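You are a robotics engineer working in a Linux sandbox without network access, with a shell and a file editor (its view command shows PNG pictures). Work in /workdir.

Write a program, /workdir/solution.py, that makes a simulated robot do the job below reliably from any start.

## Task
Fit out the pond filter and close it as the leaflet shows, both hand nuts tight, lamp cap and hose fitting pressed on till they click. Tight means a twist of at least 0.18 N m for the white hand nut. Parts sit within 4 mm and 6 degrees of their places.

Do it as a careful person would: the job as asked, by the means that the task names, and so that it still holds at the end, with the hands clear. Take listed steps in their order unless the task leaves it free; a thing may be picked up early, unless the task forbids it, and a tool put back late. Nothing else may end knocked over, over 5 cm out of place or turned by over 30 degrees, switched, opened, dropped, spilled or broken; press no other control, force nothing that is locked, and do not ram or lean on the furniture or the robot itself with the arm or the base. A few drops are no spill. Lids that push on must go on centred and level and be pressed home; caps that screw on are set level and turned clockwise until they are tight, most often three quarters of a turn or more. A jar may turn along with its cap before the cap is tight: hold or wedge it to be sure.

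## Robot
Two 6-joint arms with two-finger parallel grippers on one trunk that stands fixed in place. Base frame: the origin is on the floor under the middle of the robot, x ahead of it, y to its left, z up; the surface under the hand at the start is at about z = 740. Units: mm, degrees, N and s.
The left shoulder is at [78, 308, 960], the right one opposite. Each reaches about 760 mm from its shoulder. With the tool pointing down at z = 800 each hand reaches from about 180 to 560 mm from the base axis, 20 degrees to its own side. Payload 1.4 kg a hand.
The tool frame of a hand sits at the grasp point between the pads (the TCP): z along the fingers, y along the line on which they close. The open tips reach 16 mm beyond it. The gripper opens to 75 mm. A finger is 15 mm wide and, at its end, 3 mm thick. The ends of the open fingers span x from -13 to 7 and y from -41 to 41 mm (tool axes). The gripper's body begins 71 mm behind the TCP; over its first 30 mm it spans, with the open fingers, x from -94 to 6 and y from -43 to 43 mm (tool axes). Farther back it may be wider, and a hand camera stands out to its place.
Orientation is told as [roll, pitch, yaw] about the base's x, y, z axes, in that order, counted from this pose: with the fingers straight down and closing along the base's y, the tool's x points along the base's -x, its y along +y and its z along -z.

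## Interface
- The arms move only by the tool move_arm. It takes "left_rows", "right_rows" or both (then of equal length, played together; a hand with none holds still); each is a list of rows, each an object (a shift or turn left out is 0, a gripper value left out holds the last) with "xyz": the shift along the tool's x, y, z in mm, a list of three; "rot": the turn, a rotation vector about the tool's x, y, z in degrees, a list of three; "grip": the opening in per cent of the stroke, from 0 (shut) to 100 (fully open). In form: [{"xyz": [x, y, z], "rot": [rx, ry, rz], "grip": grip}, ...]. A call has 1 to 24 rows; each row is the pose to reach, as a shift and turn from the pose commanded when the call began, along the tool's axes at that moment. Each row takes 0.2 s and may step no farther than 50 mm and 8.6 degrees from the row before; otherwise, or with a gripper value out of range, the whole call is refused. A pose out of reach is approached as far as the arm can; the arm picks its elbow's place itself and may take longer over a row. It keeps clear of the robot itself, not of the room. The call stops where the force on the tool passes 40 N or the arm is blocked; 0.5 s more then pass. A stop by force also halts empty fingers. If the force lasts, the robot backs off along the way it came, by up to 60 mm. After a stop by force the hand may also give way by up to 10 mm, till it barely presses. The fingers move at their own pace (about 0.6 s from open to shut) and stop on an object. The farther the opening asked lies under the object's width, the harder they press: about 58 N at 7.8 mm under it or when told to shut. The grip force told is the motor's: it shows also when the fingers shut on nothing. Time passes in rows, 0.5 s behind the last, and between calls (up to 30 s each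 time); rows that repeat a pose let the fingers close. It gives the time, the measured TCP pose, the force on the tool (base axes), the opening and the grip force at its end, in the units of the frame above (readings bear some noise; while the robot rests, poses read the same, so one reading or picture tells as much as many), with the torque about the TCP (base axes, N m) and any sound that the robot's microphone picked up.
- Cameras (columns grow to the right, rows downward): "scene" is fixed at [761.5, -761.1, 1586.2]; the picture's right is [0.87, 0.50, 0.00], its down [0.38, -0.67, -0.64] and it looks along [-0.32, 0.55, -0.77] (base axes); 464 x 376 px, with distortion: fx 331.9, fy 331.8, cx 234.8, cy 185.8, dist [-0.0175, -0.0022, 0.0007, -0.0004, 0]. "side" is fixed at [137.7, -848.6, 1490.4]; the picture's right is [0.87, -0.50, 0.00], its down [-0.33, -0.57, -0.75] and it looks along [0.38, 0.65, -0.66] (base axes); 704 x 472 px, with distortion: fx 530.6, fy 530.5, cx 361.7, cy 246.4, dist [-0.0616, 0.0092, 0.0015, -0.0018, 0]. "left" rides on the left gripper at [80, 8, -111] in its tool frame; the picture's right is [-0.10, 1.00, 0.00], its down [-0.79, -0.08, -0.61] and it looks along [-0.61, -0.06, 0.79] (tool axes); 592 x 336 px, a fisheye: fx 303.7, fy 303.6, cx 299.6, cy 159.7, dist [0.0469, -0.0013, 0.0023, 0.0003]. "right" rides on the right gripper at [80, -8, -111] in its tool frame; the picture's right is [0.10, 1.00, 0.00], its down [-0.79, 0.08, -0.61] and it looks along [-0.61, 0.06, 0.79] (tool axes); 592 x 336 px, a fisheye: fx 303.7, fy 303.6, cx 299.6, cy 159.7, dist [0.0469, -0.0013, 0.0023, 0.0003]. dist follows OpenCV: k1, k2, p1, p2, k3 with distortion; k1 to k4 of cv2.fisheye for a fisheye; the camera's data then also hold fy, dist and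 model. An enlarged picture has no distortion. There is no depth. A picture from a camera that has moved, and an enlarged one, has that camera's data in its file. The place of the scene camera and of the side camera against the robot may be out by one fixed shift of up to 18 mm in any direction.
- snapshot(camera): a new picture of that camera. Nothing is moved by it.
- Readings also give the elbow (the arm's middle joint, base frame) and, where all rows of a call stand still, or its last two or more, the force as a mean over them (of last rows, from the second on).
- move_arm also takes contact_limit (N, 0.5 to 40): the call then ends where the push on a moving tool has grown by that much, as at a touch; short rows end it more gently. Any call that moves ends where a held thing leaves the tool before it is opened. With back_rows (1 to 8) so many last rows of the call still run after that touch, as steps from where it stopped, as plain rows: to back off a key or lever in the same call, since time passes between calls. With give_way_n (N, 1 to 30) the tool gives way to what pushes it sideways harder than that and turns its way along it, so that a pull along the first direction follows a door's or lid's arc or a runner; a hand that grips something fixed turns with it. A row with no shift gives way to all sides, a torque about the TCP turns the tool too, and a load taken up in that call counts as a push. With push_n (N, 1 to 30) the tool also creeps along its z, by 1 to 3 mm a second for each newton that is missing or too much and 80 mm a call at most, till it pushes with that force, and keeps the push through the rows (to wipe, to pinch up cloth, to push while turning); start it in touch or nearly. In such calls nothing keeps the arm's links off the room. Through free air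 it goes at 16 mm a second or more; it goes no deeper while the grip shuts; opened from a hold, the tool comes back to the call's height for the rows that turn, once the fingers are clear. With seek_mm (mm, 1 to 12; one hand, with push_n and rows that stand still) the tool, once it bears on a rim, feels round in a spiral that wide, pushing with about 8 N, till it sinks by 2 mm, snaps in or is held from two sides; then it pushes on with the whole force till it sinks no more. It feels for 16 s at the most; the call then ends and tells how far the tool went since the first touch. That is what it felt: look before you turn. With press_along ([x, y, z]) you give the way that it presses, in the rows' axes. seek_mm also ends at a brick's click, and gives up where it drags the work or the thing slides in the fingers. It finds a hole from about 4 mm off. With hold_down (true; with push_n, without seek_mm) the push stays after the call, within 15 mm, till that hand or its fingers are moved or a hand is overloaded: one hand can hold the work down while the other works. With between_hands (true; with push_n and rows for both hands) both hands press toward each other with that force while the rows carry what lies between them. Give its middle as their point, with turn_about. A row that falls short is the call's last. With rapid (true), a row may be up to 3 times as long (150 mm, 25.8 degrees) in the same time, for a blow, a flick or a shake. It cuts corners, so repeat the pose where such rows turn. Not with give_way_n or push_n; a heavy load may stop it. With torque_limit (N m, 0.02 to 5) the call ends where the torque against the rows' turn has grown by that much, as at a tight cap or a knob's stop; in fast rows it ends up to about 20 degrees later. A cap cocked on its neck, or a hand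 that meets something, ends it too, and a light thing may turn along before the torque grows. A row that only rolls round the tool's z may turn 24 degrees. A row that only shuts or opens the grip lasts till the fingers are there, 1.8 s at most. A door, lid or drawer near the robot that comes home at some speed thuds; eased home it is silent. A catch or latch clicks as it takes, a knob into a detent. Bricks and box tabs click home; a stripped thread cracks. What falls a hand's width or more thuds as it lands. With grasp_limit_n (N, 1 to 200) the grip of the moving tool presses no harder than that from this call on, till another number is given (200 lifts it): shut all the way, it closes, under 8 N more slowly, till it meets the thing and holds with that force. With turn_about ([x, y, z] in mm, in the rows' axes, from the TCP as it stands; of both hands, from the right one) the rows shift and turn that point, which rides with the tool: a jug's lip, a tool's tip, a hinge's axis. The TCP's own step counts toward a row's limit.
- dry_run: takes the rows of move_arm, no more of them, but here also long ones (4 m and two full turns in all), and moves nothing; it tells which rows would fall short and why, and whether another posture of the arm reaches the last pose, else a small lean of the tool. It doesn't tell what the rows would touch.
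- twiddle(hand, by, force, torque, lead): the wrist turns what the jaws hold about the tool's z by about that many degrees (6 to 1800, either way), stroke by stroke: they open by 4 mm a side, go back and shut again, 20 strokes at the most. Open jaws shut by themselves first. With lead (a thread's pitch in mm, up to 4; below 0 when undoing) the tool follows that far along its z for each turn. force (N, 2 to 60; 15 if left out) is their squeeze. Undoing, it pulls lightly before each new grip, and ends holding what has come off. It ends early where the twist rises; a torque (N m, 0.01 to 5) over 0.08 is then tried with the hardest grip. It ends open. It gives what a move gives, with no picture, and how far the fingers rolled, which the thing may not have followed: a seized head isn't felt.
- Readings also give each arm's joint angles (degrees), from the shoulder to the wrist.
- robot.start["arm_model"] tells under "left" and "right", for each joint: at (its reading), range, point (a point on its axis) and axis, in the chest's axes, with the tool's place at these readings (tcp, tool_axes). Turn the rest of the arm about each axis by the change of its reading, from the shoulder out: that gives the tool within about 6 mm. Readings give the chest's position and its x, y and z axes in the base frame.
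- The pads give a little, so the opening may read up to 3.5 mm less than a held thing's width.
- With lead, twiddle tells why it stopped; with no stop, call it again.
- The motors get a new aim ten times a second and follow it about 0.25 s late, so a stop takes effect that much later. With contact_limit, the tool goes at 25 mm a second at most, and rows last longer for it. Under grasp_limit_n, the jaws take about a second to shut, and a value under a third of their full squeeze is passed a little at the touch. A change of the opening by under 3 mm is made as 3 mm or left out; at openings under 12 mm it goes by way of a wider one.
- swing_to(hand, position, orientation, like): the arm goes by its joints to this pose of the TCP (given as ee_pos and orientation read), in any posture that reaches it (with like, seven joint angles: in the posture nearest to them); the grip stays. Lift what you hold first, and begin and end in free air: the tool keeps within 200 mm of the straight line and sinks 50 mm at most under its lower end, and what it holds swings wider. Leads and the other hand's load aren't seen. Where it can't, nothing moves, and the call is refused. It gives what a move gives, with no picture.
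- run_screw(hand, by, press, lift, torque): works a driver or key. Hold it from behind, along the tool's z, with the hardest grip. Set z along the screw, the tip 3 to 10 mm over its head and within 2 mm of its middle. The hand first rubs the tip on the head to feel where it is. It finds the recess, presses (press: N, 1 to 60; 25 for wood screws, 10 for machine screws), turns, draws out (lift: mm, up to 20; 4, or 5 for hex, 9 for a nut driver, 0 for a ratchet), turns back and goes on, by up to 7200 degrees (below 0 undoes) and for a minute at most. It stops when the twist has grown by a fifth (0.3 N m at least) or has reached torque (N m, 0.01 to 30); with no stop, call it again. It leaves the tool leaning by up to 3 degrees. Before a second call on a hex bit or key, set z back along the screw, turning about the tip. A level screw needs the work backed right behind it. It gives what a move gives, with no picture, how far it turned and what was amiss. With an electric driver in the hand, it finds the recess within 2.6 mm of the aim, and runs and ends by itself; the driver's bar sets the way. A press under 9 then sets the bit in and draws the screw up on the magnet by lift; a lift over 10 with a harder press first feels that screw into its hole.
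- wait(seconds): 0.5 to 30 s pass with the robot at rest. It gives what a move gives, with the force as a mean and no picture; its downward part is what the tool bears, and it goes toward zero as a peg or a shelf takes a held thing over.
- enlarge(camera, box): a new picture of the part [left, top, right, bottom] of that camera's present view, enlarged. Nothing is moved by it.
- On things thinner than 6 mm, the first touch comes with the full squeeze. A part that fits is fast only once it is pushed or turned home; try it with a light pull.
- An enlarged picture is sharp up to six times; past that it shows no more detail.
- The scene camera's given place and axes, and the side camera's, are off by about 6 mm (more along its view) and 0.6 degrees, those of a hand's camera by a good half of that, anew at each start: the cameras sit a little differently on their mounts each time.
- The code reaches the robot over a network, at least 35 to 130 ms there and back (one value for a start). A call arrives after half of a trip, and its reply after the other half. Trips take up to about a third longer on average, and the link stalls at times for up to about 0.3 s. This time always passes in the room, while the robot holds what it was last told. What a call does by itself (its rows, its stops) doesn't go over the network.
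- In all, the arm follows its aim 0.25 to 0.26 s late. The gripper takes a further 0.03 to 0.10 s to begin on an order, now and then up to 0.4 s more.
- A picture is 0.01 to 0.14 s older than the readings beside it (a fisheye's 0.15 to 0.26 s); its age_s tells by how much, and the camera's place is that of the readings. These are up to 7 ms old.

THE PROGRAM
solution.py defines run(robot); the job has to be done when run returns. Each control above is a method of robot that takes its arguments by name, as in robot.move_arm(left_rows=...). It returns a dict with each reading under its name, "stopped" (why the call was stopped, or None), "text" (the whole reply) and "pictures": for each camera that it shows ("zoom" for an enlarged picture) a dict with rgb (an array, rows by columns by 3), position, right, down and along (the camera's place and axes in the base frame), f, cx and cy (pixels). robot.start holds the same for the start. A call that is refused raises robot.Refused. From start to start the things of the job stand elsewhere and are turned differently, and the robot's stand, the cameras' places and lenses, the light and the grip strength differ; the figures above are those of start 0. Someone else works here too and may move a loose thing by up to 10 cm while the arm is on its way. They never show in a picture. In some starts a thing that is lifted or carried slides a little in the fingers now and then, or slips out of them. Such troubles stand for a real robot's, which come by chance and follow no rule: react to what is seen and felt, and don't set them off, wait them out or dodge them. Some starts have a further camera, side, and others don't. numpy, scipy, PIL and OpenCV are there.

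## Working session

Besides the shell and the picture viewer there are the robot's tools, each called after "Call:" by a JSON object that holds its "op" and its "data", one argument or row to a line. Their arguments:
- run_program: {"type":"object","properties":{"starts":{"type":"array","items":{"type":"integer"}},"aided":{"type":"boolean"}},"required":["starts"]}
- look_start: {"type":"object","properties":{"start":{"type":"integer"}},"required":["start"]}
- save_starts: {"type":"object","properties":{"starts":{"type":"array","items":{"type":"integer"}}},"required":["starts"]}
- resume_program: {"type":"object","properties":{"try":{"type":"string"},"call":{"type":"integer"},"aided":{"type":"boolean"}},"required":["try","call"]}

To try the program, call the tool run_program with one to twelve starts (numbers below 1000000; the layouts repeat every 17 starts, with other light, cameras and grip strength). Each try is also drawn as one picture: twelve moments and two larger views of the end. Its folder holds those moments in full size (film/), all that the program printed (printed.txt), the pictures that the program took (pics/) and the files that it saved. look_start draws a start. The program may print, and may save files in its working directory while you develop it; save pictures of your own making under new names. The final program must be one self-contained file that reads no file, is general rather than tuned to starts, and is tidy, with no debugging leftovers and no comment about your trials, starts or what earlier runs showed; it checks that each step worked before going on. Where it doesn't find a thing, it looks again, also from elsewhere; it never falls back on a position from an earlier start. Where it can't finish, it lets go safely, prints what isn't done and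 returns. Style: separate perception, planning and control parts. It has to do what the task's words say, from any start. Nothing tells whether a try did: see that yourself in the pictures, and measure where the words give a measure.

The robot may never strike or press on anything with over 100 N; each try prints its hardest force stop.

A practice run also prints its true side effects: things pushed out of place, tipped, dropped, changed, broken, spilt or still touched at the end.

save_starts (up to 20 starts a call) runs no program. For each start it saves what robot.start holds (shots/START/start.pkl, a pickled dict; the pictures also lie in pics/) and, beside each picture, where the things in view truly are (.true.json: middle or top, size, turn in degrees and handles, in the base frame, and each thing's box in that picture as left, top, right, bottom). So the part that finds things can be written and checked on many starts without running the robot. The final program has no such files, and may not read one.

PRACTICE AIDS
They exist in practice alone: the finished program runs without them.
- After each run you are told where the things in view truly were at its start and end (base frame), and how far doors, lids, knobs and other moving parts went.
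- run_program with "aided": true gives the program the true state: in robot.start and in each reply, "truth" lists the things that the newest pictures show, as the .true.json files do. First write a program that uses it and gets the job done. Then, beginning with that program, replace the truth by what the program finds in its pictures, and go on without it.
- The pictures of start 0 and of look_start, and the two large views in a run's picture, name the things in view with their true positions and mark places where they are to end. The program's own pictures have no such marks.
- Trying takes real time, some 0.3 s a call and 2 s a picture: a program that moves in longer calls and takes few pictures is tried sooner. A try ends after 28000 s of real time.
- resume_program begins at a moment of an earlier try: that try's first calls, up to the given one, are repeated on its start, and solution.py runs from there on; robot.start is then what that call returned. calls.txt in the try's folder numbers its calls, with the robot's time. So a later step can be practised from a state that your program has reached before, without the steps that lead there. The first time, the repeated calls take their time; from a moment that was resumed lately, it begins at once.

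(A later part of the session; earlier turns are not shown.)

```bash
cd /workdir; cat src/f_map.py src/g_search.py
```

```text
# ======================================================================================
# Perception: the map
# ======================================================================================

MODEL_NOISE = spread(0.15, 0.05)


class Thing:
    """One thing of the job. Its pose is kept relative to its holder: a limb, a thing or none."""

    def __init__(self, name, part, kalman):
        self.name, self.part, self.shape = name, part, part.shape
        self.unknown = kalman.add(np.eye(4), np.zeros((6, 6)))
        self.holder, self.placed = None, False

    @property
    def known(self):
        return self.placed and (self.holder.known if isinstance(self.holder, Thing) else True)

    def rides_on(self, other):
        return self.holder is other or (isinstance(self.holder, Thing) and self.holder.rides_on(other))

    def estimate(self):
        return self.holder.estimate() @ self.unknown.estimate() if self.holder else self.unknown.estimate()

    @property
    def frame(self):
        return self.holder.frame @ self.unknown.value if self.holder else self.unknown.value


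def in_fingers(thing, lengths, angles):
    """Covariance of a held thing, from standard deviations at the pads, along the tool's axes."""
    to_thing = adjoint(inverse(thing.unknown.value) @ pose(PAD_MIDDLE))
    return to_thing @ spread(lengths, angles) @ to_thing.T


class Map:
    """All that is known about the things, the arms and the latest pictures."""

    def __init__(self, start, parts):
        self.filter = Filter()
        self.limbs = {name: Limb(name, start, self.filter) for name in ("left", "right")}
        self.things = {name: Thing(name, part, self.filter) for name, part in parts.items()}
        self.cameras = collections.deque(self.filter.add(np.eye(4), np.zeros((6, 6))) for _ in range(14))

    def other(self, limb):
        return next(other for other in self.limbs.values() if other is not limb)

    def picture(self, limb, data):
        """Takes in a picture that the limb has just taken. It can be used until fourteen more have come."""
        picture = Picture(data)
        self.cameras.rotate()
        picture.camera, picture.limb = self.cameras[0], limb
        self.filter.assign(picture.camera, limb.estimate() @ limb.mount.estimate())
        picture.hand = limb.bodies()[0][0]
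        picture.robot = [(TRUNK, np.eye(4))] + self.other(limb).bodies()
        picture.balance(self.bodies(picture))
        return picture

    def bodies(self, picture, without=None, riders=True):
        result = [(thing.shape, thing.frame) for thing in self.things.values()
                  if thing.known and thing is not without and (riders or not thing.rides_on(without))]
        if not self.things["table"].known:
            result.append((BARE_TABLE, np.eye(4)))
        result.append((picture.hand, picture.frame @ inverse(picture.limb.mount.value)))
        return result + picture.robot

    def whole(self, thing):
        """The shape of a thing together with all that rides on it."""
        shape = thing.shape
        for rider in self.things.values():
            if rider.placed and rider.rides_on(thing):
                shape = shape.joined(rider.shape, inverse(thing.frame) @ rider.frame)
        return shape

    def put(self, thing, frame, covariance, holder=None):
        self.filter.assign(thing.unknown, Estimate(frame))
        self.filter.loosen(thing.unknown.span, covariance)
        thing.holder, thing.placed = holder, True

    def hand_over(self, thing, holder, covariance):
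        estimate = holder.estimate().inverse() @ thing.estimate() if holder else thing.estimate()
        self.filter.assign(thing.unknown, estimate)
        self.filter.loosen(thing.unknown.span, covariance)
        thing.holder = holder

    def clamp(self, thing, limb, tool):
        """Gives a thing to a hand whose fingers have shut on it: they centre it and square it up."""
        free = np.array([1, 0, 1, 0, 1, 0])
        held = limb.estimate().inverse() @ thing.estimate() @ Estimate(tool)
        held = Estimate(nudged(np.eye(4), step_between(np.eye(4), held.frame) * free), held.slopes * free[:, None])
        self.filter.assign(thing.unknown, held @ Estimate(inverse(tool)))
        thing.holder = limb
        self.filter.loosen(thing.unknown.span, in_fingers(thing, (0.8, 0.4, 0.8), (0.7, 1.0, 0.7)))

    def take_in(self, estimate, fit):
        self.filter.update(estimate, fit.information, fit.gradient, MODEL_NOISE)

    def observe(self, picture, thing, shape=None, least=0.55):
        """Fits a thing in a picture and, if the edges bear the fit out, corrects the map by it."""
        estimate = picture.camera.estimate().inverse() @ thing.estimate()
        others = self.bodies(picture, thing, riders=shape is None or shape is thing.shape)
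        fit = Fit(picture, shape or thing.shape, thing.frame, self.filter.doubt(estimate) + MODEL_NOISE, others)
        if fit.support > least:
            self.take_in(estimate, fit)
        return fit

    def track(self, picture, thing, usual, unusual, alert=0.85):
        """Observes a thing that has moved by the usual covariance or, if that fits badly, by the unusual one.

        Tells whether it was found; None if too little of it shows.
        """
        estimate = picture.camera.estimate().inverse() @ thing.estimate()
        others, prior = self.bodies(picture, thing), self.filter.doubt(estimate) + MODEL_NOISE
        if agreement(picture, thing.shape, thing.frame, others)[1] < 500:
            return None

        def attempt(moved):
            fit = Fit(picture, thing.shape, thing.frame, prior + moved, others)
            return fit.support * min(1, agreement(picture, thing.shape, fit.frame, others)[0] / 0.6), fit, moved

        best = attempt(usual)
        if best[1].count == 0:
            return None
        if best[0] < alert:
            other = attempt(unusual)
            best = other if other[0] > max(best[0] + 0.08, 0.65) else best
        merit, fit, moved = best
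        note("track", picture, thing, fit, merit, moved is unusual)
        if merit > 0.55:
            self.filter.loosen(thing.unknown.span, moved)
            self.take_in(estimate, fit)
        return merit > 0.55

    def observe_in(self, pictures, thing, shape=None):
        """Observes a thing in several pictures, beginning with the one that shows most of it."""
        areas = [agreement(picture, thing.shape, thing.frame, self.bodies(picture, thing))[1] for picture in pictures]
        return [self.observe(pictures[k], thing, shape) for k in np.argsort(areas)[::-1][:6] if areas[k] > 150]

    def observe_fingers(self, picture):
        """Finds out how the camera sits on its hand."""
        estimate = picture.limb.mount.estimate().inverse()
        fit = Fit(picture, picture.hand, picture.frame @ estimate.frame, self.filter.doubt(estimate) + MODEL_NOISE, [])
        if fit.support > 0.85:
            self.filter.update(estimate, fit.information / 4, fit.gradient, MODEL_NOISE)
        return fit.support > 0.85



# ======================================================================================
# Perception: searching for things
# ======================================================================================

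CELL = np.array([6.0, 6.0, 9.0])
LEVELS = 13


def resting(frame, shift, yaw, lean=0.2):
    """Covariance of a thing that rests on something level, in the thing's own axes."""
    turn = np.kron(np.eye(2), frame[:3, :3])
    return turn.T @ spread((shift, shift, 0.3), (lean, lean, yaw)) @ turn


def agreement(picture, shape, frame, others):
    """How well the colours fit where the picture should show the shape, and how many pixels that is."""
    corners = apply(inverse(picture.frame) @ frame, shape.corners)
    pixels = picture.pixels(corners)
    low, high = np.clip(pixels.min(0), 0, picture.size - 1), np.clip(pixels.max(0), 0, picture.size - 1)
    if (high - low).min() < 4 or corners[:, 2].max() < 30:
        return 0.0, 0.0
    pixels = low + picture.grid(20) / picture.size * (high - low)
    _, material, _, owner = picture.cast([(shape, frame)] + others, pixels)
    own = (owner == 0) & (material != ANY)
    if own.sum() < 6:
        return 0.0, 0.0
    fits = likeness(picture.sample(picture.rgb, pixels[None, own])[0], material[own])
    shares = np.bincount(material[own])[material[own]] ** -0.5
    return float(np.average(np.minimum(fits / 0.6, 1), weights=shares)), own.mean() * (high - low).prod()


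@functools.lru_cache(maxsize=32)
def template(shape, rest_number):
    """Points with materials and weights: for the resting shape's inside and, below zero, for the air round it."""
    rng, rest = np.random.default_rng(0), shape.rests[rest_number]
    corners = apply(rest, shape.corners)
    points = rng.uniform(corners.min(0) - (18, 18, 0), corners.max(0) + (18, 18, 0), (30000, 3))
    points = points[points[:, 2] < LEVELS * CELL[2]]
    local, materials = apply(inverse(rest), points), np.full(len(points), ANY)
    for solid in shape.solids:
        materials[solid.distance(local) < 0] = MATERIAL_INDEX[solid.material]
    gaps = Solid(corners, "any").distance(points)
    air = np.flatnonzero((gaps > 7) & (gaps < 18))
    rows = []
    for material in set(materials) - {ANY}:
        own = np.flatnonzero(materials == material)
        own = own[:int(60 * (len(own) / (materials != ANY).sum()) ** 0.5)]
        if len(own) > 3:
            nearest = np.linalg.norm(points[air[:1500], None] - points[own], axis=2).argmin(0)
            rows += [(points[own], material, 1.0), (points[air[nearest]], material, -0.7)]
    total = sum(len(some) for some, _, weight in rows if weight > 0)
    return [(some, material, weight / total) for some, material, weight in rows]


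class Sight:
    """A coarse copy of a picture, with what the map expects in it and where a grid's points fall."""

    COUNT = 197

    def __init__(self, picture, points, bodies):
        self.picture, self.pixels = picture, picture.grid(self.COUNT)
        self.colours = cv2.resize(picture.rgb, (self.COUNT,) * 2, interpolation=cv2.INTER_AREA).reshape(-1, 3)
        self.depth, self.novelty = np.full(len(self.pixels), np.inf), np.full(len(self.pixels), 0.5)
        local = apply(inverse(picture.frame), points).astype(np.float32)
        pixels = picture.pixels(local)
        cells = np.clip(pixels / picture.size * self.COUNT, 0, self.COUNT - 1).astype(np.int32)
        self.index = cells[:, 1] * self.COUNT + cells[:, 0]
        self.distance = np.where(picture.shows(pixels) & (local[:, 2] > 30), np.linalg.norm(local, axis=1), 1e9)
        self.expect(bodies)

    def expect(self, bodies):
        depth, material, _, _ = self.picture.cast(bodies, self.pixels)
        nearer = depth < self.depth
        self.depth[nearer] = depth[nearer]
        self.novelty[nearer] = np.where(material[nearer] == ANY, 0.5,
                                        1 - 0.8 * likeness(self.colours[nearer], material[nearer]))
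        self.weight = ((self.distance < np.minimum(self.depth[self.index] + 4, 1e4)) * 400 / self.distance).astype("f4")

    def evidence(self, material):
        return (likeness(self.colours, material) * self.novelty).astype("f4")[self.index] * self.weight


class Search:
    """Looks in some pictures for things that rest on the table, between two of its corners."""

    def __init__(self, world, pictures, low=(90, -760), high=(900, 760), floor=TABLE_Z):
        self.world, self.pictures = world, pictures
        self.origin = np.r_[low, floor]
        self.counts = np.r_[np.subtract(high, low) / CELL[:2] + 1, LEVELS].astype(int)
        points = self.origin + (np.indices(self.counts).reshape(3, -1).T + (0, 0, 0.5)) * CELL
        self.sights = [Sight(picture, points, world.bodies(picture)) for picture in pictures]

    def volume(self, material):
        total = sum(sight.evidence(material) for sight in self.sights)
        return ((total + 0.03) / (sum(sight.weight for sight in self.sights) + 0.3)).reshape(self.counts)

    def proposals(self, part, shape, rest_numbers, count=4):
        """The likeliest poses, the best first."""
        margin = int(2 * shape.radius / CELL[0]) + 5
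        volumes, found = {}, []
        for number in rest_numbers:
            rest = shape.rests[number]
            yaws = part.distinct_yaws(rest)
            scores = np.zeros((len(yaws), *self.counts[:2]), "f4")
            for points, material, weight in template(shape, number):
                if material not in volumes:
                    volumes[material] = np.pad(self.volume(material).transpose(2, 0, 1),
                                               ((0, 0), (margin, margin), (margin, margin)))
                for score, turn in zip(scores, turns(Z, yaws)):
                    for i, j, k in np.floor(points @ turn.T / CELL + (margin + 0.5, margin + 0.5, 0)).astype(int):
                        score += weight * volumes[material][k, i:i + self.counts[0], j:j + self.counts[1]]
            for _ in range(count):
                which, i, j = np.unravel_index(scores.argmax(), scores.shape)
                found.append((scores[which, i, j], upright(self.origin + CELL * (i, j, 0), yaws[which]) @ rest))
                alike = abs(wrapped(yaws - yaws[which])) < 50 * DEG
                scores[alike, max(i - 4, 0):i + 5, max(j - 4, 0):j + 5] = -1
        found.sort(key=lambda entry: -entry[0])
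        return [frame for score, frame in found if score > max(0.06, 0.6 * found[0][0])][:2 * count]

    def judge(self, thing, shape, frame, most=3):
        """Fits a proposal in the pictures that show most of it. Gives its merit and the fitted pose."""
        others = {picture: self.world.bodies(picture, thing) for picture in self.pictures}
        areas = {picture: agreement(picture, shape, frame, others[picture])[1] for picture in self.pictures}
        best = [picture for picture in sorted(areas, key=areas.get, reverse=True)[:most] if areas[picture] > 150]
        merits, own = [], resting(frame, 4 + shape.radius / 25, 7 * thing.part.has_heading(frame)) + MODEL_NOISE
        for picture in best:
            camera = self.world.filter.doubt(picture.camera.estimate().inverse() @ Estimate(frame))
            fit = Fit(picture, shape, frame, own + camera, others[picture])
            merits.append((fit.support * agreement(picture, shape, fit.frame, others[picture])[0], fit.frame))
        if not merits:
            return 0.0, frame
        merit = np.average([merit for merit, _ in merits], weights=[areas[picture] ** 0.5 for picture in best])
        return merit, max(merits, key=lambda entry: entry[0])[1]

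    def find(self, thing, rest_numbers=(0,), least=0.5):
        """Puts a thing that isn't on the map where it fits best, if it fits well enough anywhere."""
        world, shape = self.world, self.world.whole(thing)
        judged = [(self.judge(thing, shape, frame)[0], frame)
                  for frame in self.proposals(thing.part, shape, rest_numbers)]
        thing.merits = [round(entry[0], 2) for entry in judged]
        merit, frame = max(judged, key=lambda entry: entry[0], default=(0, None))
        if merit < least:
            return False
        world.put(thing, frame, resting(frame, 7 + shape.radius / 25, 8 * thing.part.has_heading(frame)))
        world.observe_in(self.pictures, thing, shape)
        for sight in self.sights:
            sight.expect([(shape, thing.frame)])
        return True

    def find_table(self):
        """Finds the table by its far and its right edge, where the wood ends."""
        wood = sum(likeness(sight.colours, MATERIAL_INDEX["wood"])[sight.index] * sight.weight
                   for sight in self.sights).reshape(self.counts)[..., 0]
        seen = sum(sight.weight for sight in self.sights).reshape(self.counts)[..., 0]
        table, step = self.world.things["table"], np.r_[[1.0] * 6, [-1.0] * 6]
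        edges = []
        for axis, sign in ((0, -1), (1, 1)):
            profile = wood.sum(1 - axis) / (seen.sum(1 - axis) + 1)
            rise = sign * np.convolve(profile, step, "valid")
            half = slice(len(rise) * 2 // 3, None) if sign < 0 else slice(0, len(rise) // 4)
            edges.append(self.origin[axis] + CELL[axis] * (np.arange(len(rise))[half][rise[half].argmax()] + 5.5))
        frame = upright((edges[0] - TABLE_SIZE[0] / 2, edges[1] + TABLE_SIZE[1] / 2, TABLE_Z))
        self.world.put(table, frame, spread((10, 10, 0.1), (0.02, 0.02, 1.5)))
        fits = self.world.observe_in(self.pictures, table)
        table.placed = np.median([fit.support for fit in fits]) > 0.5
        return table.placed


def turn_if_reversed(world, pictures, thing):
    """Turns a thing end for end on the map if the pictures bear that out better."""
    merits = np.zeros(2)
    for picture in pictures:
        others = world.bodies(picture, thing)
        for k, frame in enumerate((thing.frame, thing.frame @ upright((0, 0, 0), np.pi))):
            colours, area = agreement(picture, thing.shape, frame, others)
            if area > 1000:
                merits[k] += colours * Fit(picture, thing.shape, frame, spread(1, 0.3), others).support * area ** 0.5
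    thing.flip = (merits / merits.max()).round(2)
    if merits[1] > merits[0]:
        world.filter.assign(thing.unknown, thing.unknown.estimate() @ Estimate(upright((0, 0, 0), np.pi)))


def chart(world, pictures):
    """Looks in the pictures for all that isn't on the map yet."""
    things = world.things
    if not things["tank"].known:
        greens = [likeness(picture.rgb[::8, ::8], MATERIAL_INDEX["tank"]).mean() for picture in pictures]
        for k in np.argsort(greens)[::-1][:4]:
            if Search(world, [pictures[k]]).find(things["tank"], least=0.6):
                for limb in world.limbs.values():
                    world.observe_in([other for other in pictures if other.limb is limb], things["tank"])
                turn_if_reversed(world, pictures, things["tank"])
                break
        else:
            return
    search = Search(world, pictures, high=(980, 760))
    for thing in things.values():
        if not thing.placed and thing is not things["table"]:
            search.find(thing, range(len(thing.shape.rests)) if thing.name == "hose fitting" else (0,))
    if not things["table"].known:
        search.find_table()
```

```bash
cd /workdir; cat src/h_plan.py src/h_tasks.py
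```

```text
# ======================================================================================
# Planning: free space and paths
# ======================================================================================

JOINT_ROOM = 3.5 * DEG


class Space:
    """Tells how far an arm, with what it carries, keeps clear of everything else."""

    FAR, ARM_GAP = 40.0, 15.0

    def __init__(self, world, limb, opening=None, without=(), loaded=True, alone=False):
        self.limb, self.chain = limb, limb.chain
        self.balls = hand_balls(round(limb.opening if opening is None else opening))
        self.bodies = [(TRUNK, np.eye(4))]
        for thing in world.things.values():
            if thing.holder is limb and loaded:
                cloud = apply(thing.unknown.value, thing.shape.cloud)
                self.balls = np.vstack([self.balls, np.c_[cloud, np.ones(len(cloud))]])
            elif thing.known and thing.holder is not limb and thing not in without:
                self.bodies.append((thing.shape, thing.frame))
        self.other_arm = [] if alone else world.other(limb).bodies()

    def clearance(self, postures):
        frames = self.chain.frames(np.reshape(postures, (-1, 6)))
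        groups = {6: self.balls, **LINK_BALLS}
        radii = np.tile(np.concatenate([balls[:, 3] for balls in groups.values()]), len(frames))
        centres = np.concatenate([balls[:, :3] @ frames[:, k, :3, :3].swapaxes(1, 2) + frames[:, k, None, :3, 3]
                                  for k, balls in groups.items()], axis=1).reshape(-1, 3)
        gaps = np.full(len(centres), self.FAR)
        reach = (radii + self.FAR + self.ARM_GAP)[:, None]
        lows, highs = (centres - reach).T.copy(), (centres + reach).T.copy()
        for number, (shape, frame) in enumerate(self.other_arm + self.bodies):
            corners = apply(frame, shape.corners)
            near = np.ones(len(centres), bool)
            for axis in range(3):
                near &= (lows[axis] < corners[:, axis].max()) & (highs[axis] > corners[:, axis].min())
            if near.any():
                distances = shape.distance(apply(inverse(frame), centres[near])) - radii[near]
                gaps[near] = np.minimum(gaps[near], distances - self.ARM_GAP * (number < len(self.other_arm)))
        return gaps.reshape(len(frames), -1).min(1).reshape(np.shape(postures)[:-1])

    def travel(self, starts, ends):
        """About how far the parts of the arm move between postures."""
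        return np.linalg.norm((np.asarray(ends) - starts) * (520, 480, 420, 330, 260, 170), axis=-1)

    def path(self, goal, wanted=26.0):
        """Postures that lead from the present one to the goal through free air, or None."""
        ends = np.array([self.limb.true_angles(), goal])
        at_ends = np.minimum(self.clearance(ends) - 1.5, wanted)

        def is_free(start, end):
            postures = np.linspace(start, end, int(self.travel(start, end) / 14) + 2)
            needed = (at_ends + 0.25 * np.maximum(self.travel(ends, postures[:, None]) - 10, 0)).min(1)
            return (self.clearance(postures) > np.minimum(needed, wanted)).all()

        if is_free(*ends):
            return [goal]
        nodes = np.vstack([self.raised(ends[0]), self.raised(ends[1]), roaming_postures(self.limb)[:150]])
        nodes = np.vstack([ends, nodes[self.clearance(nodes) > 0.7 * wanted]])
        lengths = self.travel(nodes[:, None], nodes) + 40
        checked = set()
        for _ in range(250):
            route = cheapest_route(lengths)
            if route is None:
                return None
            for a, b in zip(route, route[1:]):
                if (a, b) not in checked and not is_free(nodes[a], nodes[b]):
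                    lengths[a, b] = lengths[b, a] = np.inf
                    break
                checked.add((a, b))
            else:
                return list(nodes[route[1:]])
        return None

    def raised(self, posture):
        """Postures above the given one and drawn back from it."""
        tool = self.chain.tool(posture)
        inward = unit((self.chain.base - tool[:3, 3]) * (1, 1, 0))
        tools = [shifted(tool, up * Z + back * inward) for up in (25, 60, 110, 170, 230) for back in (0, 40, 110)]
        lifted = [posture - np.array([0, shoulder, 0, wrist, 0, 0]) * DEG for shoulder in (6, 14, 25) for wrist in (0, -12)]
        postures = np.vstack([self.chain.solve(np.array(tools)), lifted])
        return postures[self.limb.room(postures) > JOINT_ROOM]


def cheapest_route(costs):
    """The nodes from node 0 to node 1, or None."""
    totals, before = dijkstra(costs, indices=0, return_predecessors=True)
    route = [1]
    while np.isfinite(totals[1]) and route[0] != 0:
        route.insert(0, before[route[0]])
    return route if route[0] == 0 else None


@functools.lru_cache(maxsize=2)
def roaming_postures(limb):
    """Postures spread over the air above the table, to pass through or to look from."""
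    rng, tools = np.random.default_rng(1), []
    for _ in range(9000):
        place = rng.uniform((190, -560, 880), (680, 560, 1130))
        outward = np.arctan2(*(place - limb.chain.base)[1::-1])
        tools.append(tool_pose(place, outward + rng.uniform(-95, 95) * DEG, rng.uniform(-25, 55) * DEG))
    postures = limb.chain.solve(np.array(tools))
    return postures[(limb.chain.room(postures) > 9 * DEG) & (abs(postures[:, 0]) < 75 * DEG)]


def viewpoint(world, limb, points, hidden=(), keep_off=(), unlike=(), distance=260.0):
    """A posture from which the hand's camera sees the points well, and not along the directions given."""
    postures = np.vstack([limb.true_angles(), roaming_postures(limb)])
    cameras = limb.chain.tool(postures) @ limb.mount.value
    middle = np.mean(points, axis=0)
    rays = middle - cameras[:, :3, 3]
    right, down, along = np.einsum("na,nab->bn", unit(rays), cameras[:, :3, :3])
    space = Space(world, limb)
    space.other_arm += keep_off
    costs = (2 * np.log(np.linalg.norm(rays, axis=1) / distance) ** 2 + space.travel(postures[0], postures) / 2500
             + 1.5 * right ** 2 + 3 * (down + 0.15) ** 2 + 2 * (unit(rays)[:, 2] + 0.7) ** 2
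             + sum(2.5 * np.maximum(unit(rays) @ unit(way), 0.1) ** 2 + (unit(rays) @ unit(way)) ** 2 for way in unlike))
    costs[(along < 0.5) | (abs(right) > 0.65) | (abs(down) > 0.4)] = np.inf
    some = np.argsort(costs)[:400]
    some = some[np.isfinite(costs[some]) & (space.clearance(postures[some]) > 30)][:50]
    bodies = [(thing.shape, thing.frame) for thing in world.things.values() if thing.known and thing not in hidden]
    bodies += world.other(limb).bodies()
    for k in some:
        rays = points - cameras[k, :3, 3]
        own = [(limb.bodies()[0][0], cameras[k] @ inverse(limb.mount.value))]
        depth = cast(own + bodies, cameras[k, :3, 3], unit(rays))[0]
        costs[k] += 5 * np.mean(depth < np.linalg.norm(rays, axis=1) - 4)
    return postures[some[np.argsort(costs[some])[:4]]]


# ======================================================================================
# Planning: grasps and transfers
# ======================================================================================

GAP = 5.0

Grasp = collections.namedtuple("Grasp", "tool width cost")
Leg = collections.namedtuple("Leg", "limb grasp tool destination")


class Station:
    """Where a thing can be taken or left, in its holder's frame, and how far it goes straight up to be free.

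    Gates are the heights over the station at which the thing enters a narrow place, each with the
    play that there is along x and y. Push is the force that seats it. Care weighs against a slanted hand.
    """

    def __init__(self, holder, local, lift=45.0, gates=(), push=0.0, care=1.0):
        self.holder, self.local, self.lift, self.gates, self.push, self.care = holder, local, lift, gates, push, care

    @property
    def frame(self):
        return self.holder.frame @ self.local if self.holder else self.local


@functools.lru_cache(maxsize=None)
def grasps_of(part):
    """The hand's poses, in the part's frame, in which nothing but the pads touches the part."""
    result = []
    for hold in part.holds:
        balls = hand_balls(hold.width + 6)
        for tilt in np.arange(-180, 180, 7.5) * DEG if hold.frame[2, 2] > 0.9 else [0.0]:
            for retreat in (0, 1.5, 3, 5):
                tool = hold.frame @ tool_pose((0, 0, 0), 0, tilt) @ pose(-PAD_MIDDLE - retreat * Z)
                if (part.shape.distance(apply(tool, balls[:, :3])) - balls[:, 3]).min() > 2:
                    result.append(Grasp(tool, hold.width, hold.cost + retreat / 4))
                    break
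    return result


def strain(limb, postures, tools, care, least_room):
    """How awkward postures are for exact work; infinite where the arm can't take them."""
    room = limb.room(postures)
    lean = np.arccos(np.clip(-tools[..., 2, 2], -1, 1))
    costs = care * (lean / (32 * DEG)) ** 2 + (postures[..., 4] / (55 * DEG)) ** 2 + np.maximum(0, 1.5 - room / (10 * DEG))
    return np.where(room > least_room, costs + 0.3 * (postures[..., 5] / (100 * DEG)) ** 2, np.inf)


class Access:
    """What each grasp costs an arm at a station. Until it is checked, only the arm's reach counts."""

    def __init__(self, world, limb, thing, station, grasps, reserve=1.0):
        self.reserve = reserve
        self.world, self.limb, self.thing, self.station, self.grasps = world, limb, thing, station, grasps
        self.tools = station.frame @ thing.part.twins @ np.array([grasp.tool for grasp in grasps])[:, None]
        self.all_costs = self.reach(0) + 0.3 * self.reach(station.lift)
        lowest = (self.tools[..., 2, :] @ np.array([(87, 0, -120, 1), (-94, 42, -80, 1), (-94, -42, -80, 1)]).T).min(-1)
        self.all_costs[lowest < TABLE_Z + 15] = np.inf
        self.checked = False

    def lifted(self, tools, height):
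        return tools + np.multiply.outer(height, pose(Z) - np.eye(4))

    def reach(self, height):
        tools = self.lifted(self.tools, height)
        return strain(self.limb, self.limb.chain.solve(tools), tools, self.station.care, JOINT_ROOM * self.reserve)

    @property
    def costs(self):
        return self.all_costs.min(1)

    def tool(self, number):
        return self.tools[number, self.all_costs[number].argmin()]

    def check(self):
        self.checked = True
        self.all_costs[self.all_costs > self.all_costs.min() + 20] = np.inf
        self.weigh_clearance(GAP, np.zeros(1), 0)
        self.all_costs[self.all_costs.argsort(1).argsort(1) >= 7] = np.inf
        for gap in (GAP, 0):
            self.weigh_clearance(gap, np.linspace(0, self.station.lift, int(self.station.lift / 14) + 2), 1)

    def weigh_clearance(self, gap, heights, weight):
        widths = np.array([grasp.width for grasp in self.grasps])
        needed = self.reserve * (3.5 + 4 * heights / heights.max(initial=1)) - 2
        for width in set(widths):
            chosen = np.isfinite(self.all_costs) & (widths == width)[:, None]
            if chosen.any():
                space = Space(self.world, self.limb, width + 2 * gap, [self.thing], loaded=False, alone=True)
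                gaps = space.clearance(self.limb.chain.solve(self.lifted(self.tools[chosen][:, None], heights)))
                tight = 1.5 * np.maximum(0, 1 - gaps.min(1) / 9) + np.maximum(0, 1 - gaps[:, -1] / 20)
                self.all_costs[chosen] += np.where((gaps > needed).all(1), weight * tight, np.inf)


def free_spots(world, thing, rest_numbers):
    """Stations on the table, away from its edges and from other things."""
    table, shape = world.things["table"], thing.shape
    half = TABLE_SIZE / 2 - 45
    places = apply(table.frame, np.mgrid[-half[0]:half[0]:15, -half[1]:half[1]:15, 0:1].reshape(3, -1).T)
    bodies = [(other.shape, other.frame) for other in world.things.values()
              if other.known and other not in (thing, table)] + [(TRUNK, np.eye(4))]

    def room(points):
        edge = (TABLE_SIZE / 2 - abs(apply(inverse(table.frame), points)[:, :2])).min(1)
        return np.min([edge] + [body.distance(apply(inverse(frame), points)) for body, frame in bodies], axis=0)

    reaches = np.array([np.linalg.norm((places - limb.chain.base)[:, :2], axis=1) for limb in world.limbs.values()])
    rooms = np.minimum(room(places + 10 * Z), room(places + 100 * Z))
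    stations = []
    for reach in (reaches.max(0), *reaches):
        merits = np.minimum(rooms, shape.radius + 35) - abs(reach - 360) / 8
        for _ in range(5):
            place = places[merits.argmax()]
            merits[np.linalg.norm(places - place, axis=1) < 60] = -np.inf
            for rest in (shape.rests[number] for number in rest_numbers):
                centred = shifted(rest, -apply(rest, shape.centre) * (1, 1, 0))
                for yaw in thing.part.distinct_yaws(rest, 30):
                    frame = upright(place, yaw) @ centred
                    if room(apply(frame, shape.cloud)).min() > 18:
                        stations.append(Station(None, frame))
    return stations


def first_leg(world, thing, source, target, extra=(), banned=()):
    """The first move of the cheapest way from source to target, if need be with rests between. Or None."""
    grasps = grasps_of(thing.part)
    limbs = list(world.limbs.values())
    own_costs = np.tile([grasp.cost + 5.0 for grasp in grasps], len(limbs))
    stations, accesses, best = [source, target], [], (np.inf, None)
    lying = abs(source.frame[2, 2] - 1) > 0.1
    for widen in (list, lambda: [*extra, *free_spots(world, thing, range(min(2, len(thing.shape.rests)) if lying else 1))]):
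        stations += widen()
        accesses += [[Access(world, limb, thing, station, grasps) for limb in limbs] for station in stations[len(accesses):]]
        for _ in range(60):
            costs = np.array([np.concatenate([access.costs for access in row]) for row in accesses])
            costs[0, list(banned)] = np.inf
            legs = np.array([(costs + row + own_costs).min(1) for row in costs])
            route = cheapest_route(legs)
            if route is None:
                break
            choices = [(costs[a] + costs[b] + own_costs).argmin() for a, b in zip(route, route[1:])]
            needed = [accesses[k][choice // len(grasps)] for choice, *pair in zip(choices, route, route[1:]) for k in pair]
            if all(access.checked for access in needed):
                number = choices[0] % len(grasps)
                best = (legs[route[:-1], route[1:]].sum(),
                        Leg(needed[0].limb, grasps[number], needed[0].tool(number), stations[route[1]]))
                thing.route = [(limbs[c // len(grasps)].name, stations[k].frame[:3, 3].round(),
                                round(np.degrees(np.arccos(-accesses[k][c // len(grasps)].tool(c % len(grasps))[2, 2]))))
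                               for c, k in zip(choices, route[1:])], round(best[0], 1)
                break
            for access in needed:
                if not access.checked:
                    access.check()
        if best[0] < 11:
            break
    return best[1]


def seats(things):
    """The leaflet's steps in their order: each part with its station."""
    tank, lid = things["tank"], things["lid"]

    def inside(x, y, *gates, push=6.0):
        return Station(tank, pose((x, y, FLOOR)), RIM - FLOOR + 14, gates, push, 2)

    slot, bay = ((99, 2, 0.7), (88, 0.5, 3)), ((99, 2, 1), (88, 0.7, 3))
    pin, socket = ((99, 2.5, 2.5), (27, 0.6, 0.6)), ((99, 3, 2), (11, 0.6, 0.6))
    return {"yellow divider": inside(DIVIDER_XS[0], 0, *slot), "white divider": inside(DIVIDER_XS[1], 0, *slot),
            **{f"brush {k + 1}": inside(INLET_X, y, *pin, push=10) for k, y in enumerate((ROW_Y, -ROW_Y, 0))},
            **{colour + " pad": inside(x, 0, *bay) for colour, x in zip(("blue", "red", "green"), PAD_XS)},
            "standpipe": inside(OUTLET_X, 0, (99, 3, 3), (12, 0.5, 0.5), push=20),
            "purple cartridge": inside(OUTLET_X, ROW_Y, *socket), "orange cartridge": inside(OUTLET_X, -ROW_Y, *socket),
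            "lid": Station(tank, pose(Z * RIM), 34, ((STUD_TOP - RIM, 0.5, 0.5),), 6, 2),
            **{f"nut {k + 1}": Station(tank, pose((x, 0, LID_TOP)), 30, ((STUD_TOP - LID_TOP, 0.5, 0.5),), 3, 10)
               for k, x in enumerate(both(STUD_X))},
            "lamp": Station(lid, pose((OUTLET_X, 0, -76.6)), 105, ((81.6, 0.5, 0.5),), 4, 2),
            "hose fitting": Station(lid, pose((INLET_X, 0, 0.2)), 28, ((12, 0.5, 0.5),), 28, 10),
            "lamp cap": Station(lid, pose((OUTLET_X, 0, 5)), 38, ((23.4, 1.5, 1.5), (11, 0.5, 0.5)), 28, 6)}


def askew_rests(tank):
    """Stations for the lid across the open tank, where the hand can take it anew."""
    return [Station(tank, upright(Z * RIM, yaw), 34) for yaw in np.arange(0, 360, 15) * DEG if abs(np.sin(yaw)) > 0.7]
```

```bash
cd /workdir; cat src/i_arm.py src/j_rig.py src/k_handling.py src/l_job.py
```

```text
# ======================================================================================
# Control: one arm
# ======================================================================================

HOVER = 6.0
STIFFNESS = np.array([80, 80, 80, 10, 10, 10]) * 1000.0


class Trouble(Exception):
    """A step has not worked."""


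class Drag:
    """Learns how far each joint trails its command: backward, forward, with gravity's load, and with a payload."""

    def __init__(self, chain):
        self.chain = chain
        self.values = np.r_[np.r_[-0.5, -0.25, -0.8, -1.15, -1.15, -0.9, 0.5, -0.2, 0.5, 1.1, 1.15, 0.9] * DEG,
                            np.r_[0, 1.2, 0.5, 1.1, 1.1, 0] * DEG, 0]
        self.covariance = np.diag(np.r_[[0.2 * DEG] * 12, [0.15 * DEG] * 3, [0.5 * DEG] * 3, 0] ** 2)

    def terms(self, angles, ways):
        load = abs(self.chain.levers(angles, HAND_WEIGHT_AT)) / 300
        return np.c_[np.diag(1 - ways) / 2, np.diag(1 + ways) / 2, np.diag(ways * load),
                     self.chain.levers(angles, PAD_MIDDLE) / STIFFNESS]

    def lead(self, angles, ways=np.zeros(6)):
        return self.terms(angles, ways) @ self.values

    def bear(self, weight):
        self.values[-1], self.covariance[-1], self.covariance[:, -1] = weight, 0, 0
        self.covariance[-1, -1] = (0.4 * weight) ** 2

    def learn(self, angles, ways, misses):
        self.covariance[:12, :12] += np.diag(np.r_[ways < 0, ways > 0] * (0.06 * DEG) ** 2)
        terms = self.terms(angles, ways)[ways != 0]
        gain = np.linalg.solve(terms @ self.covariance @ terms.T + np.eye(len(terms)) * (0.2 * DEG) ** 2,
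                               terms @ self.covariance).T
        self.values += gain @ np.clip(misses[ways != 0], -0.7 * DEG, 0.7 * DEG)
        self.covariance -= gain @ terms @ self.covariance


class Arm:
    """Drives an arm joint by joint, with commands that lead by as much as friction holds back."""

    DEAD_BAND = 0.035 * DEG
    SCATTER = np.array([1.3, 1.1, 1.9, 0.9, 0.5, 0.2])

    def __init__(self, robot, limb):
        self.robot, self.limb, self.chain, self.name = robot, limb, limb.chain, limb.name
        self.drag = Drag(limb.chain)
        self.command, self.command_is_exact = limb.angles, False
        self.reply = None

    def wake(self):
        """Makes the commanded pose a known one. The hand must be in free air."""
        self.command, self.command_is_exact = self.limb.angles, True
        tool = self.chain.tool(self.command)
        angles = Rotation.from_matrix(tool[:3, :3] @ FINGERS_DOWN).as_euler("xyz", degrees=True)
        self.take(self.robot.swing_to(hand=self.name, position=tool[:3, 3].tolist(), orientation=angles.tolist()))

    def take(self, reply):
        self.reply = reply
        self.limb.read(reply)
        if reply["stopped"]:
            self.command, self.command_is_exact = self.limb.angles - self.yielding(self.load()), False
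            raise Trouble(reply["stopped"])

    def load(self):
        """Force and torque on the tool, about the TCP and along the base's axes, in N and N mm."""
        force = self.reply.get(self.name + "_mean force", self.reply[self.name + "_wrist_force"])
        return np.r_[force, np.multiply(self.reply[self.name + "_wrist_torque"], 1000)]

    def slopes(self, point=np.zeros(3)):
        """How each joint's turn moves a point of the tool, along the base's axes."""
        turn = np.kron(np.eye(2), self.limb.frame[:3, :3])
        return turn @ adjoint(pose(-point)) @ self.chain.jacobian(self.limb.true_angles())

    def yielding(self, load, point=np.zeros(3)):
        """How far the joints give way to a load on a point of the tool."""
        return self.slopes(point).T @ load / STIFFNESS

    def row_count(self, start, end, length, angle):
        step = step_between(self.chain.tool(start), self.chain.tool(end))
        return max(np.linalg.norm(step[:3]) / length, np.linalg.norm(step[3:]) / angle, abs(end - start).max() / angle)

    def send(self, commands, grip=None, **options):
        """Plays the postures as rows."""
        postures = []
        for start, end in zip([self.command] + commands, commands):
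            postures += list(np.linspace(start, end, int(self.row_count(start, end, 45, 8 * DEG)) + 2)[1:])
        for first in range(0, len(postures), 24):
            origin, rows = self.chain.tool(self.command), []
            for self.command in postures[first:first + 24]:
                step = step_between(origin, self.chain.tool(self.command))
                rows.append({"xyz": step[:3].tolist(), "rot": (step[3:] / DEG).tolist()})
                if grip is not None:
                    rows[-1]["grip"] = float(np.clip(grip / STROKE * 100, 0, 100))
            self.take(self.robot.move_arm(**{self.name + "_rows": rows}, **options))

    def follow(self, path, speed=1.0, grip=None, free=True):
        """Moves through true postures and comes to rest. Free moves teach it the joints' friction."""
        offset = self.limb.angles - self.limb.readings_for(self.limb.true_angles())
        points = np.array([self.limb.angles] + [self.limb.readings_for(angles) + offset for angles in path])
        marks = np.cumsum([0] + [self.row_count(a, b, 36 * speed, 6.5 * DEG * speed) + 1e-6
                                 for a, b in zip(points, points[1:])])
        shares = np.linspace(0, 1, int(1.25 * marks[-1]) + 2)[1:]
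        shares = shares - 0.25 * np.sin(2 * np.pi * shares) / (2 * np.pi) + 0.3 * shares ** 3 * (1 - shares)
        rows = np.column_stack([np.interp(shares * marks[-1], marks, column) for column in points.T])
        ways, turned_at, commands = np.zeros(6), points[0].copy(), []
        for row in rows:
            moving = abs(row - turned_at) > self.DEAD_BAND
            ways[moving], turned_at[moving] = np.sign(row - turned_at)[moving], row[moving]
            commands.append(row + self.drag.lead(row, ways))
        if len(rows) > 3:
            self.limb.move_to(rows[-4])
        self.send(commands + [commands[-1]] * 3 + [rows[-1] + self.drag.lead(rows[-1])], grip)
        if free:
            self.drag.learn(rows[-1], ways, rows[-1] - self.limb.angles)

    def slide(self, tool, speed=0.5, free=True):
        """Moves straight to a true tool pose."""
        start = self.limb.frame
        step = step_between(start, tool)
        count = int(max(np.linalg.norm(step[:3]) / 12, np.linalg.norm(step[3:]) / (4 * DEG))) + 1
        path = self.chain.solve(np.array([blend(start, tool, (k + 1) / count) for k in range(count)]))
        if (self.limb.room(path) < 0).any():
            raise Trouble("the arm does not reach that far")
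        self.follow(path, speed, free=free)

    def settle(self, goal, point, tolerances, axes=np.eye(3), hover=0.0, tries=8):
        """Turns the fewest and steadiest joints until a point of the tool is near enough to where the goal has it.

        With hover, it aims at that height on the arc along which the shoulder alone brings the point to the goal.
        """
        subsets = sorted(map(np.array, itertools.product((False, True), repeat=6)), key=self.SCATTER.__matmul__)[1:]
        for _ in range(tries):
            slopes, here = self.slopes(point), self.limb.frame @ pose(point)
            miss = np.kron(np.eye(2), here[:3, :3]) @ step_between(here, goal @ pose(point))
            shear = np.eye(6)
            if hover:
                arc = slopes[:, 1] / slopes[2, 1]
                shear[:2, 2], miss = -arc[:2], miss + hover * arc
            weights = np.kron(np.eye(2), axes.T) @ shear / np.asarray(tolerances)[:, None]
            note("settle", (weights @ miss).round(1))
            if abs(weights @ miss).max() < 1:
                return True
            for joints in subsets:
                rows = weights @ slopes * joints
                change = np.linalg.solve(rows.T @ rows + np.eye(6) * 40, rows.T @ weights @ miss)
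                if abs(weights @ (miss - slopes @ change)).max() < 0.75:
                    break
            posture = self.limb.true_angles() + change
            if self.limb.room(posture) < 0:
                break
            self.follow([posture], 0.4)
        return False

    def drop(self, depth, point):
        """Lowers a point of the tool by the shoulder alone, which leaves the other joints where friction holds them."""
        self.follow([self.limb.true_angles() - np.eye(6)[1] * depth / self.slopes(point)[2, 1]], 0.15, free=False)

    def press(self, force, point):
        """Presses straight down with a point of the tool, and eases off again."""
        for share in np.linspace(0, 1, int(force / 9) + 2)[1:]:
            give = self.yielding(np.r_[-Z * force * share, 0, 0, 0], point)
            command = self.limb.angles + give + self.drag.lead(self.limb.angles, np.clip(give / DEG, -1, 1))
            self.send(list(np.linspace(self.command, command, 4)[1:]) + [command] * 2)
            note("press", force * share, self.load().round(1), self.limb.frame[:3, 3])
        self.relax()
        self.limb.shake()

    def relax(self):
        self.send(list(np.linspace(self.command, self.limb.angles + self.drag.lead(self.limb.angles), 3)[1:]))

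    def open(self, opening):
        self.drag.bear(0)
        self.send([self.limb.angles + self.drag.lead(self.limb.angles)], opening)

    def shut(self, squeeze):
        self.send([self.command], 0, grasp_limit_n=squeeze)


# ======================================================================================
# Control: both arms and their cameras
# ======================================================================================

# Place, heading and tilt of the left hand; the right hand takes their mirror images.
PARK = (270, 380, 1050, -10, 15)
SURVEY = (PARK, (300, 150, 1030, -70, 5), (430, 80, 1030, -45, 20), (420, 210, 1050, -15, 20), (490, 340, 1040, 0, 28))
WIDE_BOX = [80, 0, 520, 190]


class Rig:
    """Moves the arms through free air and takes the pictures."""

    def __init__(self, robot, world):
        self.robot, self.world = robot, world
        self.arms = {limb: Arm(robot, limb) for limb in world.limbs.values()}
        self.lenses = {limb: robot.start["pictures"][name] for name, limb in world.limbs.items()}

    @staticmethod
    def posture(limb, x, y, z, yaw, tilt):
        side = np.sign(limb.chain.base[1])
        return limb.chain.solve(tool_pose((x, side * y, z), side * yaw * DEG, tilt * DEG))

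    def shoot(self, limb, points=None):
        box = WIDE_BOX if points is None else fisheye_box(self.lenses[limb], limb.frame @ limb.mount.value, points)
        return self.world.picture(limb, self.robot.enlarge(camera=limb.name, box=box)["pictures"]["zoom"])

    def move(self, limb, posture, opening=None):
        """Takes an arm to a posture. False if there is no free way."""
        path = Space(self.world, limb, opening).path(posture)
        if path is None:
            return False
        arm = self.arms[limb]
        if not arm.command_is_exact:
            arm.wake()
        arm.follow(path, grip=opening)
        return True

    def park(self, limb):
        posture = self.posture(limb, *PARK)
        return abs(limb.true_angles() - posture).max() < 5 * DEG or self.move(limb, posture)

    def go(self, limb, postures, opening=None):
        """Takes an arm to the first of the postures. The other arm makes way for all of them."""
        space = Space(self.world, limb, opening)
        space.bodies = []
        if space.clearance(np.array(postures)).min() < 28 or not self.move(limb, postures[0], opening):
            if not (self.park(self.world.other(limb)) and self.move(limb, postures[0], opening)):
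                raise Trouble("there is no free way")

    def view(self, limb, points, **wishes):
        """Brings a hand's camera to where it sees the points."""
        postures = viewpoint(self.world, limb, points, **wishes)
        return any(abs(posture - limb.true_angles()).max() < 1e-6 or self.move(limb, posture) for posture in postures)

    def survey(self):
        pictures = []
        for limb in self.arms:
            for station in SURVEY:
                if self.move(limb, self.posture(limb, *station)):
                    pictures.append(self.shoot(limb))
                    self.world.observe_fingers(pictures[-1])
            self.park(limb)
        return pictures


# ======================================================================================
# Control: taking and placing
# ======================================================================================


class Transfer:
    """One hand takes one thing and leaves it at a station."""

    def __init__(self, rig, thing, leg):
        self.rig, self.world, self.thing, self.limb = rig, rig.world, thing, leg.limb
        self.arm, self.width, self.station = rig.arms[leg.limb], leg.grasp.width, leg.destination
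        self.grip = inverse(thing.frame) @ leg.tool
        self.opening = self.width + 2 * GAP + 1
        self.twin, self.watcher = None, None

    def posture(self, tool):
        return self.limb.chain.solve(tool)

    def take(self, lift):
        thing, limb, arm = self.thing, self.limb, self.arm

        def tool(height):
            return shifted(thing.frame @ self.grip, height * Z)

        self.rig.go(limb, [self.posture(tool(lift)), self.posture(tool(0))], self.opening)
        self.find_again(wide=True)
        top = apply(thing.frame, thing.shape.corners)[:, 2].max() - apply(tool(0), (0, 0, 16))[2]
        arm.slide(tool(min(lift, top + 9)))
        self.find_again()
        arm.settle(tool(min(lift, top + 9)), PAD_MIDDLE, np.r_[2, 2, 4, [2 * DEG] * 3])
        arm.slide(tool(1), 0.3)
        self.find_again()
        arm.settle(tool(0), PAD_MIDDLE, np.r_[1.3, 1.3, 1.5, [2 * DEG] * 3])
        arm.shut(thing.part.squeeze)
        note("shut", limb.opening, self.width, arm.reply[limb.name + "_grasp_force"])
        if not -5.5 < limb.opening - self.width < 3:
            raise Trouble(f"the fingers missed the {thing.name}")
        self.world.clamp(thing, limb, self.grip)
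        arm.drag.bear(thing.part.weight)
        arm.slide(shifted(limb.frame, lift * Z), 0.4, free=False)

    def find_again(self, wide=False):
        thing = self.thing
        if wide:
            picture = self.rig.shoot(self.limb)
            self.world.observe_fingers(picture)
            self.world.observe(picture, self.world.things["tank"])
        heading = thing.part.has_heading(thing.frame)
        picture = self.rig.shoot(self.limb, around(thing, 8))
        if not self.world.track(picture, thing, resting(thing.frame, 0.5, 0.3 * heading), resting(thing.frame, 6, 6 * heading)):
            raise Trouble(f"the {thing.name} is not where it was")

    def goal(self, height):
        """The tool's pose that has the thing so high over the station."""
        return shifted(self.station.frame @ self.twin, height * Z) @ inverse(self.thing.unknown.value)

    @property
    def height(self):
        return self.thing.frame[2, 3] - self.station.frame[2, 3]

    @property
    def foot(self):
        return self.thing.unknown.value[:3, 3]

    def bring(self):
        thing, limb, station = self.thing, self.limb, self.station
        access = Access(self.world, limb, thing, station, [Grasp(inverse(thing.unknown.value), self.width, 0)], 0.2)
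        access.check()
        if np.isinf(access.costs[0]):
            raise Trouble(f"the {thing.name} can't be put down as it is held")
        self.twin = thing.part.twins[access.all_costs[0].argmin()]
        postures = [self.posture(self.goal(height)) for height in (station.lift, station.lift / 2, 0)]
        self.rig.go(limb, postures)
        if station.holder:
            other = self.world.other(limb)
            points = np.vstack([apply(thing.frame, thing.shape.corners[::7]), self.rim_points()])
            keep_off = [body for posture in postures for body in limb.bodies(posture)]
            sight = thing.frame[:3, 3] - (limb.frame @ limb.mount.value)[:3, 3]
            if self.rig.view(other, points, hidden=[thing, station.holder], keep_off=keep_off, unlike=[sight]):
                self.watcher = other

    def rim_points(self):
        tank = self.world.things["tank"].frame
        middle = np.clip(apply(inverse(tank), self.station.frame[:3, 3])[0], -110, 110)
        return apply(tank, [(middle + x, y, LID_TOP) for x in both(50) for y in both(65)])

    def shoot(self, limb):
        points = around(self.thing, 8)
        return self.rig.shoot(limb, np.vstack([points, self.rim_points()]) if self.station.holder else points)

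    def measure_holder(self, picture, stirred):
        tank, lid = self.world.things["tank"], self.world.things["lid"]
        for thing in (tank, lid) if lid.holder is tank else (tank,):
            self.world.track(picture, thing, resting(thing.frame, 0.25, 0.08, 0) * stirred, resting(thing.frame, 5, 3), 0.55)

    def inspect(self):
        """Measures the held thing against what it goes into, with both cameras."""
        thing, seen = self.thing, []
        for limb in filter(None, (self.limb, self.watcher)):
            picture = self.shoot(limb)
            if self.station.holder:
                self.measure_holder(picture, not seen)
            seen.append(self.world.track(picture, thing, in_fingers(thing, (0.3, 0.1, 0.3), (0.1, 0.4, 0.1)) * (not seen),
                                         in_fingers(thing, (4, 0.3, 4), (1, 7, 1))))
        if not any(seen):
            raise Trouble(f"the {thing.name} can't be seen in the hand")
        note("inspect", self)

    def lower_to(self, height):
        """Goes straight up or down, in steps so short that what blocks the thing is not pressed hard."""
        for level in np.linspace(self.height, height, int(abs(height - self.height) / 26) + 2)[1:]:
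            self.arm.slide(self.goal(level), 0.35, free=False)
            if self.height > level + 9:
                return False
        return True

    def enter(self, height, *play):
        """Gets the thing through a gate, and tries anew if it lands on the edge."""
        turn = min(play) / self.thing.shape.high[:2].max() if self.thing.part.symmetry else 1.0
        tolerances = np.r_[play, 3, 1.5 * DEG, 1.5 * DEG, turn]
        for attempt in range(8):
            if self.height < height - 3.5:
                return
            if abs(self.height - height - HOVER) > 4:
                if not self.lower_to(height + HOVER + 1):
                    raise Trouble(f"the {self.thing.name} is caught on the way down")
            if min(play) < 1.4 or attempt:
                self.aim(height, tolerances * (3, 3, 1, 1, 1, 3))
                self.inspect()
            self.aim(height, tolerances, 0.5 * max(0, attempt - 1) * rotation(Z * 2.4 * attempt)[0])
            self.arm.drop(self.height - height + 7, self.foot)
            note("dropped", height, self.height)
            if self.height > height - 3.5 and height < 30 and self.station.push > 8:
                self.arm.press(0.6 * self.station.push, self.foot)
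                note("pushed", height, self.height)
            if self.height > height - 3.5:
                self.arm.drop(self.height - height - HOVER, self.foot)
        raise Trouble(f"the {self.thing.name} does not go in")

    def aim(self, height, tolerances, aside=0.0):
        self.arm.settle(shifted(self.goal(height), aside), self.foot, tolerances, self.station.frame[:3, :3], HOVER)

    def put_down(self):
        self.inspect()
        for gate in self.station.gates:
            self.enter(*gate)
        if not self.station.gates:
            self.lower_to(HOVER + 1)
            self.aim(0, np.r_[3, 3, 3, [1.5 * DEG] * 2, 4 * DEG])
        self.lower_to(-2)
        self.arm.press(max(self.station.push, 2), self.foot)
        note("seated", self.height)
        self.inspect()
        if self.height > 2.5:
            raise Trouble(f"the {self.thing.name} does not go home")

    def let_go(self):
        thing, limb, world = self.thing, self.limb, self.world
        self.arm.relax()
        world.hand_over(thing, self.station.holder, spread(0.5, 0.5))
        self.arm.open(self.opening)
        self.arm.slide(shifted(limb.frame, self.station.lift * Z), 0.5, free=False)
        for viewer in filter(None, (limb, self.watcher)):
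            picture = self.shoot(viewer)
            if self.station.holder:
                self.measure_holder(picture, viewer is limb)
            world.track(picture, thing, spread(0.5, 0.5), spread(4, 5))
        note("left", self)


def around(thing, margin):
    """The corners of a box round a thing."""
    low, high = thing.shape.low - margin, thing.shape.high + margin
    return apply(thing.frame, list(itertools.product(*zip(low, high))))


# ======================================================================================
# Control: the job
# ======================================================================================


class Job:
    def __init__(self, robot):
        self.world = Map(robot.start, job_parts())
        self.rig = Rig(robot, self.world)
        self.things = self.world.things
        self.seats = seats(self.things)
        self.done = []

    def get_bearings(self):
        for name, place in IN_RACK.items():
            thing = self.things[name]
            leeway = spread(0.7, (0.3, 1.5, 0.3)) if thing.part.symmetry else spread((0.7, 0.7, 0.3), (0.7, 0.7, 0))
            self.world.put(thing, pose(place), leeway, self.things["rack"])
        chart(self.world, self.rig.survey())

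    def fit(self, name):
        thing, seat = self.things[name], self.seats[name]
        while True:
            source = Station(thing.holder, thing.unknown.value)
            leg = first_leg(self.world, thing, source, seat, askew_rests(self.things["tank"]) if name == "lid" else ())
            if leg is None:
                raise Trouble(f"the {name} is out of reach")
            note("leg", thing.route)
            transfer = Transfer(self.rig, thing, leg)
            transfer.take(source.lift)
            transfer.bring()
            transfer.put_down()
            transfer.let_go()
            if leg.destination is seat:
                return

    def run(self):
        if not self.things["tank"].known:
            self.get_bearings()
        for name in self.seats:
            if name not in self.done:
                note("begin", self, name)
                self.fit(name)
                self.done.append(name)


def run(robot):
    Job(robot).run()
```

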